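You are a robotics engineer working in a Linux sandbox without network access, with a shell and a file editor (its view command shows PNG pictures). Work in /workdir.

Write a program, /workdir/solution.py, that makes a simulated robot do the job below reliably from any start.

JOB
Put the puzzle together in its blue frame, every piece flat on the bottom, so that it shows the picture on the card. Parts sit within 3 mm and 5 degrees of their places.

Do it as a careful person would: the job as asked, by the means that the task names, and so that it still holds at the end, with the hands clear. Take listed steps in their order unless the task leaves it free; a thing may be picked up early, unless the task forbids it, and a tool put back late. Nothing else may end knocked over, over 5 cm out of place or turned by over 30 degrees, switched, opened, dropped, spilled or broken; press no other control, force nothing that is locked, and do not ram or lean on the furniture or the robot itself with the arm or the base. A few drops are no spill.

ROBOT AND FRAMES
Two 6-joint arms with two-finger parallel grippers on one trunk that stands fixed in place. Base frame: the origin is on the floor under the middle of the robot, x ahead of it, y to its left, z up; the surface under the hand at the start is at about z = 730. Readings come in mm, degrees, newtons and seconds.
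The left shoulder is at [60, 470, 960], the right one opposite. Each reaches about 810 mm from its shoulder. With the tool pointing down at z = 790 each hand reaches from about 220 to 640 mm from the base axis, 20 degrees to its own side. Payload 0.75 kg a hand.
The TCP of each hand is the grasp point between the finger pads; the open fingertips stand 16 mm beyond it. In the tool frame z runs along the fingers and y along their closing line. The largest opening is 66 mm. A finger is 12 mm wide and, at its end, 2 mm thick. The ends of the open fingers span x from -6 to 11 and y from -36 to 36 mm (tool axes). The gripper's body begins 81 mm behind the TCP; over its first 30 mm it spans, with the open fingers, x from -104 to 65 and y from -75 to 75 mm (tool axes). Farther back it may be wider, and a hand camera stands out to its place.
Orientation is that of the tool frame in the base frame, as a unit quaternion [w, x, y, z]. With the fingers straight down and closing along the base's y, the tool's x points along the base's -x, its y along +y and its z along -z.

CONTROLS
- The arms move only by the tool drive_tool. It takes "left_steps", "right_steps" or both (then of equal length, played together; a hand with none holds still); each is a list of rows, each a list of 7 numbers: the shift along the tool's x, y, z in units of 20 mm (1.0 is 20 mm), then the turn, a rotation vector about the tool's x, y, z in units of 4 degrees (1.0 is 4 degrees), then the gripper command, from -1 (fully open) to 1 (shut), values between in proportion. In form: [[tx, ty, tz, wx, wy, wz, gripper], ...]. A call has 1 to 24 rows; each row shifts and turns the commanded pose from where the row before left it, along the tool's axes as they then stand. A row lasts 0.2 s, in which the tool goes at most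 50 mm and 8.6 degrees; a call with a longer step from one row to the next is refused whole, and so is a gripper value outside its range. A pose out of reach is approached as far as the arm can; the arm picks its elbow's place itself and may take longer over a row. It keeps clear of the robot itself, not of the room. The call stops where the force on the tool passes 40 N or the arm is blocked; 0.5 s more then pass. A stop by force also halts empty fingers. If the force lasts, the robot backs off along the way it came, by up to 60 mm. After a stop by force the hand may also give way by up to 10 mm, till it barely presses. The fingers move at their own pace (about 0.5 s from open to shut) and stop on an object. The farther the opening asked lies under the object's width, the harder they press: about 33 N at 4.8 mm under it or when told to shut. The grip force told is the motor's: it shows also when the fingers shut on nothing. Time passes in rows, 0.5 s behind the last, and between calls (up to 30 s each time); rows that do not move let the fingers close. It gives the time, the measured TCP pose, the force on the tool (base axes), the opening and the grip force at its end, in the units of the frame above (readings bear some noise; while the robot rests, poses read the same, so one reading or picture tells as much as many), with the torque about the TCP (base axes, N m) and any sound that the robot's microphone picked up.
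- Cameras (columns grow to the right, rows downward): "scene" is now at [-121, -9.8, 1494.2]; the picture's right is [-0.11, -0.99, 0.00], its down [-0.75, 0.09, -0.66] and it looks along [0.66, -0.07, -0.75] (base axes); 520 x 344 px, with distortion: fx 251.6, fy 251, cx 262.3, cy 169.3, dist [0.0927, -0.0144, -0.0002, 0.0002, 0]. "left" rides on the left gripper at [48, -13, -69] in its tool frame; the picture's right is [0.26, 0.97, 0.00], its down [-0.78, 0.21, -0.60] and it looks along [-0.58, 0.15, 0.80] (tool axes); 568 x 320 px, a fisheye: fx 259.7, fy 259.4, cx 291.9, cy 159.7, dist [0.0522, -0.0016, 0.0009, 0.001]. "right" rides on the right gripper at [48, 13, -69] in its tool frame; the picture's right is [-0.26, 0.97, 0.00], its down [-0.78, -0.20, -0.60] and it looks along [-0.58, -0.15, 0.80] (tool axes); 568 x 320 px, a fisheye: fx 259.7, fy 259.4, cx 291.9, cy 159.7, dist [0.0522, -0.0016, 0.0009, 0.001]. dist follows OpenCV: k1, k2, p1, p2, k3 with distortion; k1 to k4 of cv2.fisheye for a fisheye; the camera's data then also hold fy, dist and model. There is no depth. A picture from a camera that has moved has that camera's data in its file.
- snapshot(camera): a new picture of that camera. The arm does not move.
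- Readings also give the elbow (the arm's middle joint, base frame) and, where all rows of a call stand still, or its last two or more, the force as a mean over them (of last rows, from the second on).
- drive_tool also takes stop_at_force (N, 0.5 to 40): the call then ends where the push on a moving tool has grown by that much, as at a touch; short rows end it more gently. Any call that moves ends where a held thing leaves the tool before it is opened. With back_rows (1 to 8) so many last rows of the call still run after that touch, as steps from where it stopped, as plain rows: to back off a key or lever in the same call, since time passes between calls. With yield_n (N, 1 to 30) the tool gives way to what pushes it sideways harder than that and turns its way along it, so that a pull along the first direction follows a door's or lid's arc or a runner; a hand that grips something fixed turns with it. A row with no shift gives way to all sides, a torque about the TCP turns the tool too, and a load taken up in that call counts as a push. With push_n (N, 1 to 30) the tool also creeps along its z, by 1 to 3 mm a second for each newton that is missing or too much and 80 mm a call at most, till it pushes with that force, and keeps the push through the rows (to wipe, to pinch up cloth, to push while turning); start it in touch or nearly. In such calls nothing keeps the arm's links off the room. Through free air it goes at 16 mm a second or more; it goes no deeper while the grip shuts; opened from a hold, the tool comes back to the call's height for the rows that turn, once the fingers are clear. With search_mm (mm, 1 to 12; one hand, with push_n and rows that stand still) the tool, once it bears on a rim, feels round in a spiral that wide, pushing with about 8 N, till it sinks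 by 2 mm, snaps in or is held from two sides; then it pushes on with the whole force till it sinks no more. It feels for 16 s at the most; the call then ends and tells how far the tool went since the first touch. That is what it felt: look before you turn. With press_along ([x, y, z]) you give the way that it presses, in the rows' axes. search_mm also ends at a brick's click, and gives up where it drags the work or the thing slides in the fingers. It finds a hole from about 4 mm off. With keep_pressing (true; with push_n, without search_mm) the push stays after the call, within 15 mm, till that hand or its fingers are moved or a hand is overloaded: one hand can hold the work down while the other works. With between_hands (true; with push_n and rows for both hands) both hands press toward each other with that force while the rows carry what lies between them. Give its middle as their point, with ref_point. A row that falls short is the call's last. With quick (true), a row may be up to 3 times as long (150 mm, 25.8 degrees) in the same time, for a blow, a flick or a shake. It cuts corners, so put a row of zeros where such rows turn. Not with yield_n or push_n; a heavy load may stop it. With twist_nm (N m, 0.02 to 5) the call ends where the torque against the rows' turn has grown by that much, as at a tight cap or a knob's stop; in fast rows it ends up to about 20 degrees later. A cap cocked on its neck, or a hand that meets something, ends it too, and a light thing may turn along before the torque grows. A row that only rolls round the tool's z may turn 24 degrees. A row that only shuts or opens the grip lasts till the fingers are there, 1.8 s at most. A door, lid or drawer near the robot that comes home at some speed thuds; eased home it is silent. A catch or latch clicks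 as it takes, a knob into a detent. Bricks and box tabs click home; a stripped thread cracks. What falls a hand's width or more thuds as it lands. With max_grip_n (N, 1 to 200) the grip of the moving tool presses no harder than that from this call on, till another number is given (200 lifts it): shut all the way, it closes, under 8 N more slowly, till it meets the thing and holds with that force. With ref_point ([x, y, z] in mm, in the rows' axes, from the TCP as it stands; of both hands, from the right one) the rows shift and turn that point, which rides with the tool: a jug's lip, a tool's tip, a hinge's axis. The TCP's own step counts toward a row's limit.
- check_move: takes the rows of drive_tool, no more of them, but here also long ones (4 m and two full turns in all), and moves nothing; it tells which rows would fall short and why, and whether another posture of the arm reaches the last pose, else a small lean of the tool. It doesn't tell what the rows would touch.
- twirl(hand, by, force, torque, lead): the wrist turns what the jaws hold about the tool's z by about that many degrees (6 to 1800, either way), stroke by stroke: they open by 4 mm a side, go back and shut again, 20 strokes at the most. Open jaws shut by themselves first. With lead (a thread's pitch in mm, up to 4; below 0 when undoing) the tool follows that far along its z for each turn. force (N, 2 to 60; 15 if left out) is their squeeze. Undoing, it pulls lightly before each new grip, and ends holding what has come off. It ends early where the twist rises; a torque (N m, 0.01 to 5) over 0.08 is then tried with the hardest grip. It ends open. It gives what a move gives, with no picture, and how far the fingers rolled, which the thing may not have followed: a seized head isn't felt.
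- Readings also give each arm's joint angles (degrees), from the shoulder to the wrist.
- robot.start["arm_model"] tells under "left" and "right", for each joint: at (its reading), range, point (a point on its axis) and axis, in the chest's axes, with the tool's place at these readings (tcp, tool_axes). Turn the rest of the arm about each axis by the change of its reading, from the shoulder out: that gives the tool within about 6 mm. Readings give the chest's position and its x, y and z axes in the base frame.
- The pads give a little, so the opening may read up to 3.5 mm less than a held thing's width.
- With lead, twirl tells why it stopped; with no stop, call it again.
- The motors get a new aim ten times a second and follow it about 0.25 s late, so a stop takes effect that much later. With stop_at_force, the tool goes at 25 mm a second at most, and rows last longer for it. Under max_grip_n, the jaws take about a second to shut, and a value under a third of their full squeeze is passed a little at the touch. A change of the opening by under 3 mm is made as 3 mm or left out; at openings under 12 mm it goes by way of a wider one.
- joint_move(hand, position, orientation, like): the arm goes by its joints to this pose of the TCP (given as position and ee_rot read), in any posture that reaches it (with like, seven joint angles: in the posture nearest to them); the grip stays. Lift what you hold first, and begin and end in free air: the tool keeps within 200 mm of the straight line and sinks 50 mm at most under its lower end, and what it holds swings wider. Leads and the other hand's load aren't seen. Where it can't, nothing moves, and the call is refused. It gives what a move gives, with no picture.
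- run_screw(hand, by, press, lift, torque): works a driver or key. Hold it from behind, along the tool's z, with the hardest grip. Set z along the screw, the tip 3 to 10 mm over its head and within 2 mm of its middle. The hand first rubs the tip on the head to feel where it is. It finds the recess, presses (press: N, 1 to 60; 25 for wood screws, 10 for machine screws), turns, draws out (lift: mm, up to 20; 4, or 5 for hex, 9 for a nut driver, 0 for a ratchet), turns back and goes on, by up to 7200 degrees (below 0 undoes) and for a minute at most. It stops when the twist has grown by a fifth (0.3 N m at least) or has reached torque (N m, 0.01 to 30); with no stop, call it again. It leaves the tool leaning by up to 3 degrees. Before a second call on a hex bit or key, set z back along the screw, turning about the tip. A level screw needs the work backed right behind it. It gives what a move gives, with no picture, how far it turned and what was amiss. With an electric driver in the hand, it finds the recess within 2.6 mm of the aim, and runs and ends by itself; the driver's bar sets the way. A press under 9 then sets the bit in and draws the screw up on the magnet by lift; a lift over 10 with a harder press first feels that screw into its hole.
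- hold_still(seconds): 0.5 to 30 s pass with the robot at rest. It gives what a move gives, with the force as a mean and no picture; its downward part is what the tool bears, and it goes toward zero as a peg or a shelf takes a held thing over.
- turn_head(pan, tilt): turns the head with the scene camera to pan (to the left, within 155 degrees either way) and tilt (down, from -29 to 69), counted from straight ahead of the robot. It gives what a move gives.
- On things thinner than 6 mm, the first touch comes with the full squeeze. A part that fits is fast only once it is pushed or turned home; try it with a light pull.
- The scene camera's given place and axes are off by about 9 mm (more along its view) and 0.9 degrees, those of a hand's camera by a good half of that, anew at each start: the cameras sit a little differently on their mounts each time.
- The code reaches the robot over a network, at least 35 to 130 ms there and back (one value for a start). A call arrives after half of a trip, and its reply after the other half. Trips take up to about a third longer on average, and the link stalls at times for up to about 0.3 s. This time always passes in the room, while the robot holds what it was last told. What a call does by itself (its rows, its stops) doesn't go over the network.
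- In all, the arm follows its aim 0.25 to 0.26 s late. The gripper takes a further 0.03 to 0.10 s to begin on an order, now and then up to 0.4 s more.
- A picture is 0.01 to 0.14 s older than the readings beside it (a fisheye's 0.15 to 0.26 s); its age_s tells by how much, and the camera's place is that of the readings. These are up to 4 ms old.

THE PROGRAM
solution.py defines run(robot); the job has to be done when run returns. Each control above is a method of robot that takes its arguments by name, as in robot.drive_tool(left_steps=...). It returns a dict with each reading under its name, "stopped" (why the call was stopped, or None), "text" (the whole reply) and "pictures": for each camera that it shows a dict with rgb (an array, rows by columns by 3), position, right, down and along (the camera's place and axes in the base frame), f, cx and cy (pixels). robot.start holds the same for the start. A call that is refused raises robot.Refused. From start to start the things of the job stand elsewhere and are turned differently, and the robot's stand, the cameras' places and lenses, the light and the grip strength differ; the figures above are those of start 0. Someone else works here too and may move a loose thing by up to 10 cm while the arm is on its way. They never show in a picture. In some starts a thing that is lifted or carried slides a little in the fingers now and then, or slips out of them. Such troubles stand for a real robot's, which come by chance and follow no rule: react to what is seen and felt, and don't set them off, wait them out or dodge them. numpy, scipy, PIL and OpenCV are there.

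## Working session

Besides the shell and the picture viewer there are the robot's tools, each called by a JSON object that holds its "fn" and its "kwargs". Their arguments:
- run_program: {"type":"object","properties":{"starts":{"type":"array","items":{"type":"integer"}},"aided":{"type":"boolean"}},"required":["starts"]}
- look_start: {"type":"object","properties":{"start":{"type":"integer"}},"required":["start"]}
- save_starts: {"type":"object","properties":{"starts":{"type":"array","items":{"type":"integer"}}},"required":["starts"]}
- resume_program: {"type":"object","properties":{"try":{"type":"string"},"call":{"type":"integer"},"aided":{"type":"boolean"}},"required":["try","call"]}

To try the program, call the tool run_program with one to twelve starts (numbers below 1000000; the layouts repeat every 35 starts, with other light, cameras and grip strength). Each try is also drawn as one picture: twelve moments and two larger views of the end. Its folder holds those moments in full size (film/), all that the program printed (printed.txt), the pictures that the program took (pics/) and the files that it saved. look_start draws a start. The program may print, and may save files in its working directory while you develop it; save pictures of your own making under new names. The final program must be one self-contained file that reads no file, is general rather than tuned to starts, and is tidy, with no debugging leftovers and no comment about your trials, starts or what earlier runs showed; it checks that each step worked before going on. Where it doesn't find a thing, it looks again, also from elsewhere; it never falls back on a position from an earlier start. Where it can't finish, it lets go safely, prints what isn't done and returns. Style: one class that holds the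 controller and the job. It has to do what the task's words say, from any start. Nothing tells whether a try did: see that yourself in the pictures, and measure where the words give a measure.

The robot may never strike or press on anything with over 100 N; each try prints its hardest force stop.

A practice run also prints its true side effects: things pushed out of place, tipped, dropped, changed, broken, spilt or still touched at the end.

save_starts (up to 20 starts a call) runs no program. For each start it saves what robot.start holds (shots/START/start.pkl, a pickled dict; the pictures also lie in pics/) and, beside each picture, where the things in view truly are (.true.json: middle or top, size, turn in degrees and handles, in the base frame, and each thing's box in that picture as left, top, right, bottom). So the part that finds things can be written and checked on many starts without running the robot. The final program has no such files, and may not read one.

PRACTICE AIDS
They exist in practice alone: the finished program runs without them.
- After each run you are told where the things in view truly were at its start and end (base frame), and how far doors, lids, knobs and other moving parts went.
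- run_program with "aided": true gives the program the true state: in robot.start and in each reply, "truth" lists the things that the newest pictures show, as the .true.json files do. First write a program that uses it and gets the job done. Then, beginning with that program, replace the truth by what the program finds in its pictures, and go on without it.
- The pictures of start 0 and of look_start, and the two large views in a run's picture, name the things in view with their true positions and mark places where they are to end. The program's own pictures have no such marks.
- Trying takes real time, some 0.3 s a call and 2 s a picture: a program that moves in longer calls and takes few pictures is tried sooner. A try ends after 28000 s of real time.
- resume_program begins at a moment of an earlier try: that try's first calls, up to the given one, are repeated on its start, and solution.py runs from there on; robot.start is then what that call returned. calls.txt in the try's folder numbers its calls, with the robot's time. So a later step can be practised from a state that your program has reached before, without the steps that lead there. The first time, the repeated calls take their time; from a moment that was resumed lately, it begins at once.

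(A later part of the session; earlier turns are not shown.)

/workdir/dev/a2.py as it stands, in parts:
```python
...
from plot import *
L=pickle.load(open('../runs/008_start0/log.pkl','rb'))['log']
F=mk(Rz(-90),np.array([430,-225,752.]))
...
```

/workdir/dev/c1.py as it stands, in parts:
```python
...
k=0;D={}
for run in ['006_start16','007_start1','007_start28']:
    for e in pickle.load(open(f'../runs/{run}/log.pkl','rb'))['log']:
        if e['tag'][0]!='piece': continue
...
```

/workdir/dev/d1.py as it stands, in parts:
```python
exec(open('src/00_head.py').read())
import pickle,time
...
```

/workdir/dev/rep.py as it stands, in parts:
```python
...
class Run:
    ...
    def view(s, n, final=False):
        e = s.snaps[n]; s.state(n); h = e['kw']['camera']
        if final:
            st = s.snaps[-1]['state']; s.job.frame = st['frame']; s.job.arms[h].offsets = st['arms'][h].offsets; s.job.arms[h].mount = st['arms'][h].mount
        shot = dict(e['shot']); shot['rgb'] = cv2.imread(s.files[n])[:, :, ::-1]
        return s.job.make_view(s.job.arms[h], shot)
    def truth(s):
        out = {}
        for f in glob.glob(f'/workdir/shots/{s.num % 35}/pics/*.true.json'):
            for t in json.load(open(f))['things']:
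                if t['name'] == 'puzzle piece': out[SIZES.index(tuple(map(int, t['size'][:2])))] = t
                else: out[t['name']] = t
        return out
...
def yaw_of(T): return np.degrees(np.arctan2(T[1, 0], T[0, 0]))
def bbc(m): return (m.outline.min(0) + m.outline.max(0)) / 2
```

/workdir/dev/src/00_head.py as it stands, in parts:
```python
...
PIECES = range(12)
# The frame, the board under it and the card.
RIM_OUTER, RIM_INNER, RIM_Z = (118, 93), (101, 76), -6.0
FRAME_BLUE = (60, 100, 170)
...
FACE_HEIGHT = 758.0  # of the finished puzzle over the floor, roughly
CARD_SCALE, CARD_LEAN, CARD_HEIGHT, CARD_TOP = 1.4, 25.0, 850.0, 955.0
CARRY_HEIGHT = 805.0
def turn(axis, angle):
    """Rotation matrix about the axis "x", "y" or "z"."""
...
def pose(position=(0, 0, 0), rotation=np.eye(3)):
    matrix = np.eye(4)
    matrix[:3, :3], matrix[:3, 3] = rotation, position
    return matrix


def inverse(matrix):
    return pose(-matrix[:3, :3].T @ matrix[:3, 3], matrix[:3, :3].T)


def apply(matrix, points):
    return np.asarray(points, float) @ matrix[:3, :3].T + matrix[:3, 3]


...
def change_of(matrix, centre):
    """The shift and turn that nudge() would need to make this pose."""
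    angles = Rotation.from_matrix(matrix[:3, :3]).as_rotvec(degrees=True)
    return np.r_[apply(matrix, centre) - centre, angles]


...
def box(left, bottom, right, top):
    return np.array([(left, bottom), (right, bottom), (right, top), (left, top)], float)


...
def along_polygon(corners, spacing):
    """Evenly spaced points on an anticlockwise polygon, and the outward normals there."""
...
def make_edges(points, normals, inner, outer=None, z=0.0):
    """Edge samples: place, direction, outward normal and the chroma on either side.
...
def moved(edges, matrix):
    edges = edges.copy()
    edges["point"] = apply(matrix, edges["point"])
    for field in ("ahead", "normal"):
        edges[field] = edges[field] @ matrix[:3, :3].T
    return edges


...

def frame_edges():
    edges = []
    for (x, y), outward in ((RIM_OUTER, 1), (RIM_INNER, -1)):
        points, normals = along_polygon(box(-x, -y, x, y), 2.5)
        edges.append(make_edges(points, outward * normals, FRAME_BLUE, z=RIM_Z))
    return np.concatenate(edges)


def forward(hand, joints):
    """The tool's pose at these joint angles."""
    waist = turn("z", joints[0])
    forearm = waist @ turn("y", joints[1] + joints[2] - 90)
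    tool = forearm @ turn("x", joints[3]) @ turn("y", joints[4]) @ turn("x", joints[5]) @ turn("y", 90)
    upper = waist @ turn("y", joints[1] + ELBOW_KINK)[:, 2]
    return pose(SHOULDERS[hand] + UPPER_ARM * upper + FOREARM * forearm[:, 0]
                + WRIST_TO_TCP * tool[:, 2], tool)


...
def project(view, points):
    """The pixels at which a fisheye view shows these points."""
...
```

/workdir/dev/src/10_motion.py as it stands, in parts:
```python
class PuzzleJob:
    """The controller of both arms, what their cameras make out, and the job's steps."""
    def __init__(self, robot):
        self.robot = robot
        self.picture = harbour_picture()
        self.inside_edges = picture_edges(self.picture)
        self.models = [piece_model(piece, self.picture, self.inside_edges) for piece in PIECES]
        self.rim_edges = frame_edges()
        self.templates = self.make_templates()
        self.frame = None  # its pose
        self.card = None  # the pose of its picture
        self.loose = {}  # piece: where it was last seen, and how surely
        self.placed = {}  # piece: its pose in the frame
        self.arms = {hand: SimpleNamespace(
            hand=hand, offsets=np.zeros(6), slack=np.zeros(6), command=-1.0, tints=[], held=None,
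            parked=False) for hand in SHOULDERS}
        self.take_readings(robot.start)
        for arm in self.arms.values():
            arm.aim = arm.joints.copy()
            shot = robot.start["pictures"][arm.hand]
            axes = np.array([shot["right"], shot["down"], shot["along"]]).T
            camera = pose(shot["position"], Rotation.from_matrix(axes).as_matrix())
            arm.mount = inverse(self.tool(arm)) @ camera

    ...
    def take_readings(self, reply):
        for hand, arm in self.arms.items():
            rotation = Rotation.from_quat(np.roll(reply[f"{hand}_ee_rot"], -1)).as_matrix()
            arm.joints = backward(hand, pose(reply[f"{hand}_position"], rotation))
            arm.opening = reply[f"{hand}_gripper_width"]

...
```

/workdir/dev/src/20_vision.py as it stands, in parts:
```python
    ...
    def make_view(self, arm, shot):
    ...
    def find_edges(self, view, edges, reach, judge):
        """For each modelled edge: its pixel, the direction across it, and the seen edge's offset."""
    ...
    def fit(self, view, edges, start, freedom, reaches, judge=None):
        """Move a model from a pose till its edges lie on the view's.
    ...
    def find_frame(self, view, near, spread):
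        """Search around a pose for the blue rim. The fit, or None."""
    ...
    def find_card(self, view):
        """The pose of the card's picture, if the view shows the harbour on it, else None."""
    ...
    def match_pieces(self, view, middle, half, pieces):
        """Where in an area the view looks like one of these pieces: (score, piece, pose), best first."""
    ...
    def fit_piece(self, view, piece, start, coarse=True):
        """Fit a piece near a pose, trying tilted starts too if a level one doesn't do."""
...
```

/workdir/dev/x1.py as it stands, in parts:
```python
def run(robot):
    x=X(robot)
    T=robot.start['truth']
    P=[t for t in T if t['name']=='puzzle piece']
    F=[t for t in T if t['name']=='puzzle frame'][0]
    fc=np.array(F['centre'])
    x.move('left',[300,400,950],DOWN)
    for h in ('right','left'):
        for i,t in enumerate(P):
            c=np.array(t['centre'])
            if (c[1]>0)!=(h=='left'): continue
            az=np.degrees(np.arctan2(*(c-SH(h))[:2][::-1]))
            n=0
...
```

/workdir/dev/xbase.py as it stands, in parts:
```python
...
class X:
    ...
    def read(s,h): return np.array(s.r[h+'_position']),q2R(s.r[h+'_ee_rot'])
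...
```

View /workdir/dev/out/m.png

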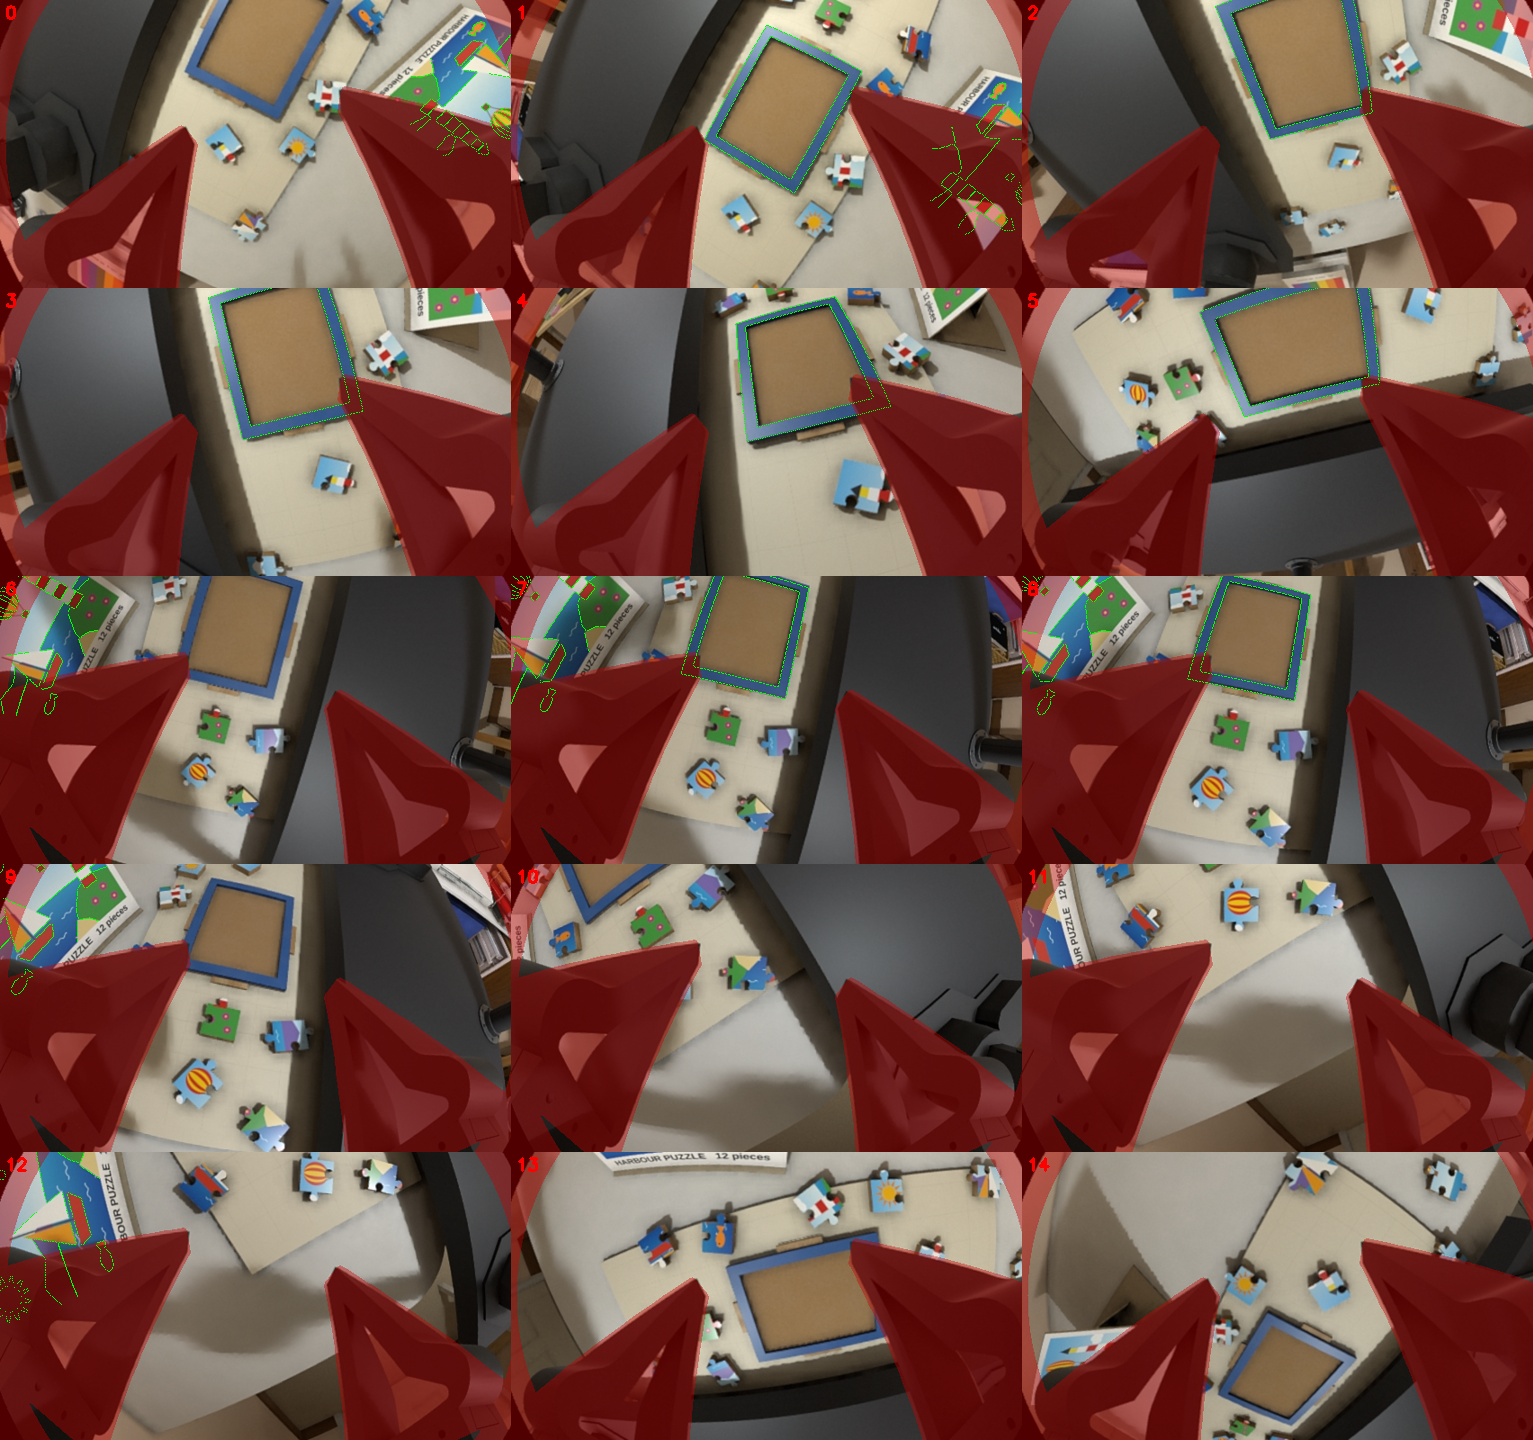

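```bash
cd /workdir/dev; cat > d3.py <<'EOF'
exec(open('rep.py').read())
R=Run('014');j=R.job
views=[(R.view(n,True),j.frame) for n in (1,2,3,4,5,7,8,9,13,14)]
for run in ('008_start0','006_start16','007_start1','007_start28'):
    d=pickle.load(open(f'../runs/{run}/log.pkl','rb'));j2=PuzzleJob(SimpleNamespace(start=d['start']))
    F=[t for t in json.load(open(glob.glob(f"../shots/{run.split('start')[1]}/pics/*scene*.true.json")[0]))['things'] if t['name']=='puzzle frame'][0]
    L=[e for e in d['log'] if e['tag'][0]!='piece' and e['hand']!='scene']
    for e in L[::max(1,len(L)//5)]:
        j2.take_readings(e['read']);v=j2.make_view(j2.arms[e['hand']],e['pic']);f=j2.find_frame(v,pose((*F['centre'][:2],758),turn('z',-90)),40)
        if f: views.append((v,f.pose))
E=j.rim_edges;outer=(abs(E['point'][:,:2])>(110,85)).any(1)
for v,F in views:
    f=j.fit(v,E[outer],F,(30,30,30,6,6,6),(8,5,3,2,2));P=moved(E,f.pose)
    px,ac,off,free=j.find_edges(v,P,3,j.colour_edges);sc=((project(v,P['point']+P['normal']*.1)-px)*ac).sum(1)*10
    wall=((v.camera[:3,3]-P['point'])*P['normal']).sum(1)>0;out=[]
    for o in (outer,~outer):
        for w in (~wall,wall):
            for ax in (0,1):
                m=o&w&(abs(E['normal'][:,ax])>.9)&free;x=(off/sc)[m];out.append(f'{np.nanmedian(x):5.2f}({np.mean(~np.isnan(x)):.1f})' if (~np.isnan(x)).sum()>5 else '    -     ')
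    print(int(np.linalg.norm(v.camera[:3,3]-F[:3,3])),' '.join(out),change_of(inverse(F)@f.pose,np.zeros(3))[2:5])
EOF
python d3.py 2>/dev/null
```

```text
389 -0.02(1.0) -0.03(1.0)     -          -          -          -       1.11(1.0)  0.60(1.0) [ 1.29  0.17 -0.03]
350 -0.04(1.0)  0.04(1.0)     -          -       0.52(1.0)     -       0.97(1.0)  0.37(1.0) [ 0.85 -0.06  0.01]
349 -0.04(1.0)  0.01(1.0)     -          -          -          -       0.96(1.0)  0.60(1.0) [ 0.87  0.78 -0.  ]
348  0.05(1.0) -0.04(1.0)  0.01(1.0)     -       0.60(1.0)     -       0.56(1.0)  0.65(1.0) [ 0.75  0.43 -0.46]
346  0.12(1.0) -0.10(1.0)     -      -0.12(0.9)     -       0.71(1.0)  0.51(1.0)  0.52(1.0) [1.45 0.35 0.28]
434  0.05(0.9) -0.01(1.0) -0.02(1.0)     -       2.23(1.0)     -       0.51(1.0)  0.18(1.0) [ 3.14 -1.07 -0.01]
438  0.04(1.0) -0.06(1.0)  0.03(1.0)     -       3.71(1.0)     -       0.54(1.0)  0.62(1.0) [ 1.91  0.12 -1.12]
441  0.14(1.0) -0.12(1.0)  0.28(1.0)     -       5.48(0.3)     -       0.34(1.0)  0.89(1.0) [ 1.42  0.07 -1.33]
372  0.04(1.0) -0.01(1.0)     -      -0.06(1.0)     -       0.42(1.0)  0.28(1.0)  0.47(1.0) [2.8  0.81 0.34]
463 -0.02(1.0) -0.02(1.0)  0.00(1.0)  0.01(1.0)  0.75(1.0)  0.44(1.0)  0.66(1.0)  0.41(1.0) [1.64 0.38 0.1 ]
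121 -0.01(1.0) -0.01(1.0)     -          -          -          -       0.24(0.4)  0.49(0.4) [ 0.01 -0.01 -0.28]
118 -0.01(1.0)  0.01(1.0)     -          -          -          -       0.27(0.4)  0.50(0.4) [ 0.02 -0.02 -0.29]
119 -0.01(1.0)  0.01(1.0)     -          -          -          -       0.24(0.4)  0.47(0.3) [ 0.04  0.01 -0.21]
117 -0.00(1.0) -0.02(1.0)     -          -          -          -       0.23(0.3)  0.45(0.3) [ 0.04 -0.01 -0.2 ]
118  0.02(1.0) -0.01(1.0)     -          -          -          -       0.21(0.3)  0.37(0.2) [ 0.06  0.05 -0.1 ]
118 -0.01(1.0) -0.00(1.0)     -          -          -          -       0.13(0.4)  0.53(0.2) [ 0.09  0.11 -0.08]
206  0.01(1.0) -0.03(1.0)     -          -          -       0.52(1.0)  0.31(0.7)     -      [0.23 0.15 0.13]
179 -0.03(1.0)  0.02(1.0)     -          -          -          -       0.53(0.5)  0.65(0.7) [ 3.26 -0.7  -1.06]
119  0.01(1.0) -0.01(1.0)     -          -          -          -      -0.01(0.3)  0.27(0.3) [-0.    0.13 -0.09]
126  0.01(1.0) -0.01(1.0)     -          -          -          -       0.23(1.0)  0.28(0.7) [-0.03  0.2  -0.05]
215  0.02(1.0) -0.03(1.0)     -          -          -       0.59(1.0)  0.60(1.0)  0.65(0.5) [0.34 0.15 0.08]
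184  0.04(1.0) -0.02(1.0)     -          -          -       0.53(1.0)  0.31(0.5)  0.59(0.2) [0.16 0.12 0.04]
184 -0.03(1.0)  0.00(1.0)     -          -          -          -       0.48(0.9)  0.58(0.8) [ 0.39 -0.09  0.17]
124  0.02(1.0) -0.01(0.9)     -          -          -          -       0.21(0.5)  0.21(0.6) [ 0.05  0.04 -0.06]
123 -0.05(1.0)  0.04(1.0)     -          -          -          -       0.27(0.7)  0.25(0.4) [-0.02  0.18 -0.1 ]
139  0.02(1.0)  0.03(1.0)     -          -          -          -       0.42(1.0)  0.38(0.5) [ 2.4  3.8 -1.2]
129 -0.02(0.8)  0.00(0.6)     -          -          -          -       0.63(0.3)  0.32(0.6) [-1.68  0.06  0.88]
215 -0.01(1.0) -0.01(1.0)     -          -          -          -       0.79(0.8)  0.62(1.0) [0.47 0.1  0.07]
219  0.01(0.9) -0.02(1.0)     -          -          -          -       0.48(0.9)  0.62(0.9) [0.43 0.18 0.13]
184  0.01(0.9) -0.01(1.0)     -          -          -       0.52(1.0)  0.27(0.5)     -      [0.19 0.16 0.13]
187 -0.02(1.0)  0.02(0.9)     -          -          -          -       0.47(0.9)  0.56(0.9) [ 0.6  -0.09  0.16]
128 -0.00(0.9) -0.01(1.0)     -          -          -          -       0.33(0.4)  0.61(0.2) [ 0.07 -0.05 -0.3 ]
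128 -0.01(1.0) -0.01(0.9)     -          -          -          -       0.13(0.7)  0.32(0.4) [-0.01  0.15 -0.17]
134 -0.00(0.9)  0.02(0.9)     -          -          -          -       0.37(0.9)  0.38(0.4) [-0.48  0.4   0.42]
130  0.02(1.0) -0.01(0.9)     -          -          -          -       0.22(0.7)  0.30(0.5) [-0.04  0.3  -0.01]
223  0.03(0.9) -0.02(1.0)     -          -          -          -       0.63(0.9)  0.60(1.0) [ 0.52  0.09 -0.  ]
```

```bash
cd /workdir/dev; python - <<'EOF'
s=open('src/00_head.py').read()
i=s.index("def frame_edges():");j=s.index("def forward(")
s=s[:i]+s[j:]
s=s.replace("RIM_OUTER, RIM_INNER, RIM_Z = (118, 93), (101, 76), -6.0","RIM_OUTER, RIM_Z = np.array([118, 93]), -6.0").replace("1.4, 25.0, 850.0","1.38, 29.0, 850.0")
open('src/00_head.py','w').write(s)
s=open('src/10_motion.py').read()
s=s.replace("self.rim_edges = frame_edges()","self.rim_edges = make_edges(*along_polygon(box(*-RIM_OUTER, *RIM_OUTER), 2), FRAME_BLUE, z=RIM_Z)")
open('src/10_motion.py','w').write(s)
EOF
cat > d4.py <<'EOF'
exec(open('rep.py').read())
R=Run(sys.argv[1]);j=R.job;tr=R.truth();card=None
for n in range(len(R.snaps)):
    if card is None: card=j.find_card(R.view(n,True))
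for n in range(int(sys.argv[2]),len(R.snaps)):
    v=R.view(n,True);j.card=card;t=time.time()
    ms=j.match_pieces(v,j.frame[:2,3],(240,450),list(PIECES));t=time.time()-t;out=[]
    for sc,i,T in ms:
        f=j.fit_piece(v,i,T,False);m=j.models[i];e=apply(f.pose,bbc(m))-np.add(tr[i]['centre'],(0,0,8));dy=(yaw_of(f.pose)-tr[i]['yaw']+180)%360-180
        good=np.hypot(*e[:2])<25 and abs(dy)<15
        out.append(f"{i}{'+' if good else 'X'}{sc:.2f}/{f.support:.2f}"+(f"[{np.linalg.norm(e):.0f},{dy:.0f}]" if good else ''))
    print(n,f'{t:.1f}s',' '.join(out))
EOF
python d4.py 014 0
```

```text
0 0.1s 0+0.95/0.94[6,1] 11+0.94/0.92[2,0] 8+0.83/0.59[3,1] 7+0.83/0.86[4,0]
1 0.1s 11+0.94/0.92[3,0] 1+0.92/0.62[6,1] 3+0.92/0.82[4,-0] 7+0.87/0.85[4,1] 0+0.87/0.91[7,0] 8+0.83/0.62[3,0] 9X0.72/0.01 4X0.70/0.03 11X0.70/0.02 6X0.69/0.07 0X0.69/0.00
2 0.0s 9+0.93/0.82[4,-0] 11+0.92/0.88[2,0] 6+0.91/0.68[7,-0] 7+0.86/0.86[4,1] 9X0.73/0.00 4X0.72/0.03 9X0.71/0.00 11X0.71/0.00 4X0.71/0.05 4X0.71/0.00 6X0.70/0.00 9X0.70/0.05 0X0.70/0.00 4X0.70/0.04 6X0.69/0.06 0X0.69/0.00 6X0.69/0.06 11X0.68/0.05 0X0.67/0.00 11X0.67/0.07
3 0.1s 11+0.95/0.92[3,0] 9+0.93/0.88[3,0] 7+0.87/0.87[4,1] 9X0.75/0.00 9X0.74/0.13 9X0.74/0.08 9X0.74/0.14 4X0.74/0.00 9X0.74/0.14 4X0.73/0.10 11X0.73/0.00 9X0.73/0.14 4X0.73/0.05 11X0.73/0.11 4X0.73/0.07 4X0.72/0.07 6X0.72/0.02 0X0.72/0.00 6X0.72/0.08 9X0.72/0.00 0X0.71/0.00 0X0.71/0.00 0X0.71/0.00 6X0.71/0.00 4X0.71/0.00 6X0.71/0.02 6X0.71/0.08 6X0.71/0.08 0X0.71/0.00 11X0.70/0.03 0X0.70/0.00 6X0.70/0.08 11X0.70/0.08 11X0.69/0.09 6X0.69/0.00 11X0.69/0.09 11X0.69/0.09 4X0.69/0.00 0X0.69/0.00 0X0.69/0.00
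4 0.1s 11+0.95/0.89[3,0] 4+0.93/0.85[5,1] 6X0.87/0.46 0+0.86/0.96[8,1] 7+0.85/0.82[4,1] 4X0.74/0.10 4X0.73/0.02 9X0.73/0.00 9X0.73/0.12 11X0.73/0.10 9X0.73/0.14 9X0.73/0.00 9X0.73/0.00 4X0.72/0.07 11X0.72/0.01 9X0.72/0.00 4X0.72/0.07 6X0.72/0.08 9X0.72/0.08 4X0.72/0.04 6X0.72/0.04 0X0.72/0.00 4X0.72/0.03 4X0.72/0.06 0X0.71/0.00 0X0.71/0.00 0X0.71/0.00 0X0.71/0.00 6X0.70/0.08 6X0.70/0.07 6X0.70/0.07 6X0.70/0.06 0X0.70/0.00 6X0.70/0.08 11X0.70/0.09 11X0.69/0.09 11X0.69/0.09 11X0.69/0.09 11X0.69/0.07
5 0.1s 11+0.94/0.91[5,1] 9+0.93/0.88[4,0] 1+0.92/0.71[10,1] 2+0.92/0.59[12,-1] 3+0.87/0.84[9,0] 10+0.84/0.46[8,1] 8X0.79/0.44 2X0.68/0.53 11X0.68/0.64 0+0.67/0.95[9,1] 1X0.63/0.59 9X0.63/0.05 6X0.63/0.15
6 0.1s 3+0.96/0.84[4,0] 2+0.93/0.67[6,0] 4+0.91/0.90[3,1] 6X0.90/0.53 10+0.87/0.47[4,1] 7+0.85/0.88[3,1] 4X0.75/0.06 9X0.75/0.03 9X0.74/0.00 9X0.74/0.14 9X0.74/0.14 11X0.73/0.00 9X0.73/0.04 9X0.73/0.03 4X0.73/0.00 11X0.73/0.00 9X0.73/0.14 6X0.73/0.11 0X0.73/0.00 4X0.73/0.08 6X0.72/0.00 4X0.72/0.06 9X0.72/0.08 4X0.72/0.00 4X0.72/0.06 4X0.72/0.04 4X0.72/0.04 9X0.72/0.00 11X0.71/0.12 0X0.71/0.00 6X0.71/0.00 0X0.71/0.00 0X0.71/0.00 4X0.71/0.10 6X0.71/0.03 0X0.71/0.00 0X0.71/0.00 6X0.70/0.08 6X0.70/0.08 6X0.70/0.08 6X0.70/0.08 0X0.70/0.00 4X0.70/0.00 11X0.70/0.00 4X0.70/0.00 0X0.70/0.00 11X0.69/0.09 6X0.69/0.03 9X0.69/0.03 11X0.69/0.09 4X0.69/0.08 6X0.69/0.12 11X0.69/0.09 0X0.69/0.00 11X0.69/0.09 6X0.68/0.00 11X0.68/0.08 6X0.68/0.08 0X0.67/0.00 4X0.66/0.03
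7 0.1s 3+0.97/0.86[4,-0] 4+0.93/0.91[3,0] 2+0.92/0.68[5,0] 10+0.89/0.47[4,1] 6X0.88/0.44 7+0.87/0.87[3,1] 9X0.75/0.03 9X0.75/0.05 4X0.75/0.04 11X0.74/0.03 4X0.74/0.03 9X0.74/0.00 11X0.74/0.00 9X0.74/0.03 4X0.73/0.06 9X0.73/0.00 0X0.73/0.00 11X0.73/0.00 6X0.73/0.08 4X0.73/0.00 0X0.73/0.00 6X0.72/0.08 6X0.72/0.00 4X0.72/0.06 4X0.72/0.10 9X0.71/0.00 0X0.71/0.00 0X0.71/0.00 0X0.71/0.00 6X0.71/0.00 6X0.70/0.03 11X0.70/0.03 6X0.70/0.08 4X0.70/0.00 11X0.69/0.09 11X0.69/0.09 6X0.69/0.03 2X0.63/0.19 0X0.60/0.31
8 0.1s 3+0.95/0.87[4,-0] 4+0.93/0.91[3,0] 10+0.91/0.49[4,1] 2+0.91/0.67[5,-0] 7+0.85/0.84[3,0] 9X0.76/0.09 9X0.76/0.00 4X0.75/0.05 11X0.75/0.09 4X0.75/0.07 11X0.74/0.00 4X0.74/0.10 9X0.74/0.00 4X0.74/0.00 6X0.74/0.10 0X0.73/0.00 11X0.73/0.00 0X0.73/0.00 6X0.73/0.08 9X0.73/0.00 6X0.73/0.00 0X0.72/0.00 6X0.72/0.00 0X0.72/0.00 11X0.71/0.00 4X0.68/0.01 6X0.67/0.01 11X0.64/0.00 9X0.62/0.05
9 0.1s 3+0.96/0.87[4,-0] 4+0.95/0.92[4,0] 10+0.92/0.56[5,1] 2+0.91/0.67[5,-0] 7+0.82/0.78[3,1] 8+0.81/0.49[4,-0] 11+0.78/0.71[4,-1] 2X0.77/0.41
10 0.1s 3+0.96/0.76[8,1] 0+0.95/0.95[5,0] 4+0.95/0.91[4,0] 2+0.94/0.89[4,-0] 9X0.75/0.14 9X0.74/0.13 11X0.74/0.05 9X0.74/0.02 9X0.74/0.02 9X0.73/0.00 4X0.73/0.04 4X0.73/0.06 9X0.73/0.00 9X0.73/0.00 4X0.73/0.00 4X0.73/0.09 4X0.73/0.05 11X0.73/0.00 6X0.72/0.12 0X0.72/0.00 11X0.72/0.00 4X0.72/0.09 9X0.72/0.00 6X0.72/0.08 4X0.72/0.00 9X0.71/0.00 0X0.71/0.00 0X0.71/0.00 4X0.71/0.00 6X0.71/0.00 6X0.71/0.02 6X0.71/0.00 0X0.71/0.00 0X0.71/0.00 6X0.71/0.08 6X0.71/0.08 4X0.70/0.00 0X0.70/0.00 4X0.70/0.00 11X0.70/0.00 0X0.69/0.00 11X0.69/0.09 11X0.69/0.09 0X0.69/0.00 6X0.69/0.00 6X0.69/0.00 6X0.69/0.00 0X0.69/0.00 11X0.69/0.09 0X0.69/0.00
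11 0.0s 1+0.94/0.83[5,-0] 2+0.92/0.81[3,-0] 10+0.90/0.54[3,1] 0+0.78/0.93[6,0] 9X0.75/0.02 4X0.74/0.06 11X0.74/0.06 9X0.74/0.12 6X0.73/0.08 0X0.73/0.00 4X0.72/0.05 4X0.72/0.03 0X0.71/0.00 0X0.71/0.00 6X0.70/0.03 6X0.70/0.07 11X0.69/0.08
12 0.0s 1+0.94/0.81[4,0] 2+0.81/0.40[5,-1] 6X0.80/0.39 4X0.79/0.25 11X0.76/0.28 6X0.67/0.15 8X0.64/0.39 9X0.64/0.41 4X0.63/0.35
13 0.0s 0+0.94/0.97[6,1] 1+0.92/0.65[10,1] 4+0.91/0.80[5,0] 6X0.88/0.54 7+0.87/0.92[6,1] 8+0.84/0.73[6,0]
14 0.1s 6+0.93/0.94[6,0] 11+0.92/0.93[4,1] 3+0.85/0.65[13,-0] 8+0.83/0.66[6,1] 2X0.71/0.19 6X0.69/0.17 11X0.67/0.28 9X0.66/0.22 2X0.60/0.07
15 0.1s 11+0.94/0.91[6,1] 4+0.92/0.77[11,2] 6X0.87/0.44 8+0.84/0.60[8,0] 6+0.82/0.96[7,1] 4X0.77/0.61 9X0.75/0.03 9X0.74/0.03 9X0.74/0.14 4X0.74/0.03 9X0.74/0.14 9X0.74/0.14 4X0.74/0.10 11X0.74/0.00 9X0.74/0.14 9X0.74/0.03 6X0.73/0.12 9X0.73/0.00 4X0.73/0.10 4X0.73/0.10 4X0.73/0.10 11X0.72/0.12 4X0.72/0.08 0X0.72/0.00 4X0.72/0.06 4X0.72/0.06 6X0.72/0.09 4X0.72/0.02 0X0.72/0.00 0X0.71/0.00 0X0.71/0.00 0X0.71/0.00 0X0.71/0.00 0X0.71/0.00 0X0.71/0.00 6X0.71/0.00 6X0.71/0.08 6X0.71/0.08 6X0.71/0.08 6X0.71/0.08 6X0.71/0.08 6X0.71/0.08 6X0.71/0.08 0X0.70/0.00 6X0.70/0.44 11X0.70/0.19 11X0.70/0.09 11X0.70/0.09 11X0.70/0.09 11X0.70/0.10 11X0.70/0.09 2X0.69/0.35 11X0.69/0.09 9X0.69/0.13 4X0.66/0.33
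16 0.1s 11+0.95/0.89[4,1] 6+0.93/0.94[5,1] 9+0.93/0.92[5,1] 8+0.84/0.57[5,1] 9X0.74/0.00 9X0.74/0.05 9X0.74/0.02 11X0.73/0.00 4X0.73/0.00 11X0.73/0.00 4X0.73/0.03 9X0.73/0.00 4X0.73/0.00 11X0.73/0.01 7+0.73/0.77[7,1] 4X0.73/0.08 4X0.72/0.02 9X0.72/0.00 9X0.72/0.00 9X0.72/0.00 4X0.72/0.09 6X0.72/0.00 4X0.72/0.07 9X0.72/0.14 9X0.72/0.00 6X0.72/0.01 6X0.72/0.00 11X0.72/0.03 6X0.71/0.00 0X0.71/0.00 4X0.71/0.00 0X0.71/0.00 9X0.71/0.00 4X0.71/0.08 0X0.71/0.00 0X0.71/0.00 9X0.71/0.00 6X0.71/0.08 11X0.70/0.00 0X0.70/0.00 4X0.70/0.00 4X0.70/0.00 4X0.70/0.07 6X0.70/0.00 6X0.70/0.08 4X0.70/0.00 11X0.70/0.00 0X0.70/0.00 6X0.69/0.00 6X0.69/0.08 6X0.69/0.00 11X0.69/0.09 4X0.69/0.00 6X0.69/0.00 0X0.69/0.00 0X0.69/0.00 0X0.69/0.00 6X0.69/0.00 0X0.68/0.00 11X0.68/0.09
17 0.1s 3+0.95/0.80[4,-0] 11+0.95/0.90[2,1] 0+0.92/0.93[7,1] 1+0.91/0.53[7,-0] 8+0.84/0.57[3,0] 9X0.76/0.10 4X0.74/0.02 9X0.74/0.00 11X0.74/0.00 9X0.73/0.00 0X0.73/0.00 6X0.73/0.12 4X0.73/0.07 11X0.73/0.00 9X0.73/0.03 1X0.73/0.10 4X0.72/0.00 2X0.72/0.06 4X0.72/0.05 9X0.72/0.14 11X0.71/0.33 4X0.71/0.07 9X0.71/0.00 0X0.71/0.00 6X0.71/0.08 0X0.71/0.00 9+0.71/0.82[4,1] 6X0.71/0.00 9X0.71/0.00 4X0.71/0.04 9X0.71/0.00 6X0.70/0.08 4X0.70/0.00 11X0.70/0.02 0X0.70/0.00 6X0.70/0.08 9X0.70/0.00 4X0.70/0.00 6X0.70/0.08 0X0.69/0.00 11X0.69/0.09 6X0.69/0.00 6X0.69/0.06 6X0.69/0.14 9X0.69/0.00 6X0.69/0.00 4X0.69/0.00 11X0.69/0.09 0X0.68/0.00 0X0.68/0.00 6X0.68/0.00 0X0.68/0.11 4X0.68/0.00 0X0.68/0.00 4X0.68/0.12 11X0.68/0.09 6X0.67/0.00 6X0.67/0.00 0X0.67/0.00 11X0.66/0.08
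```

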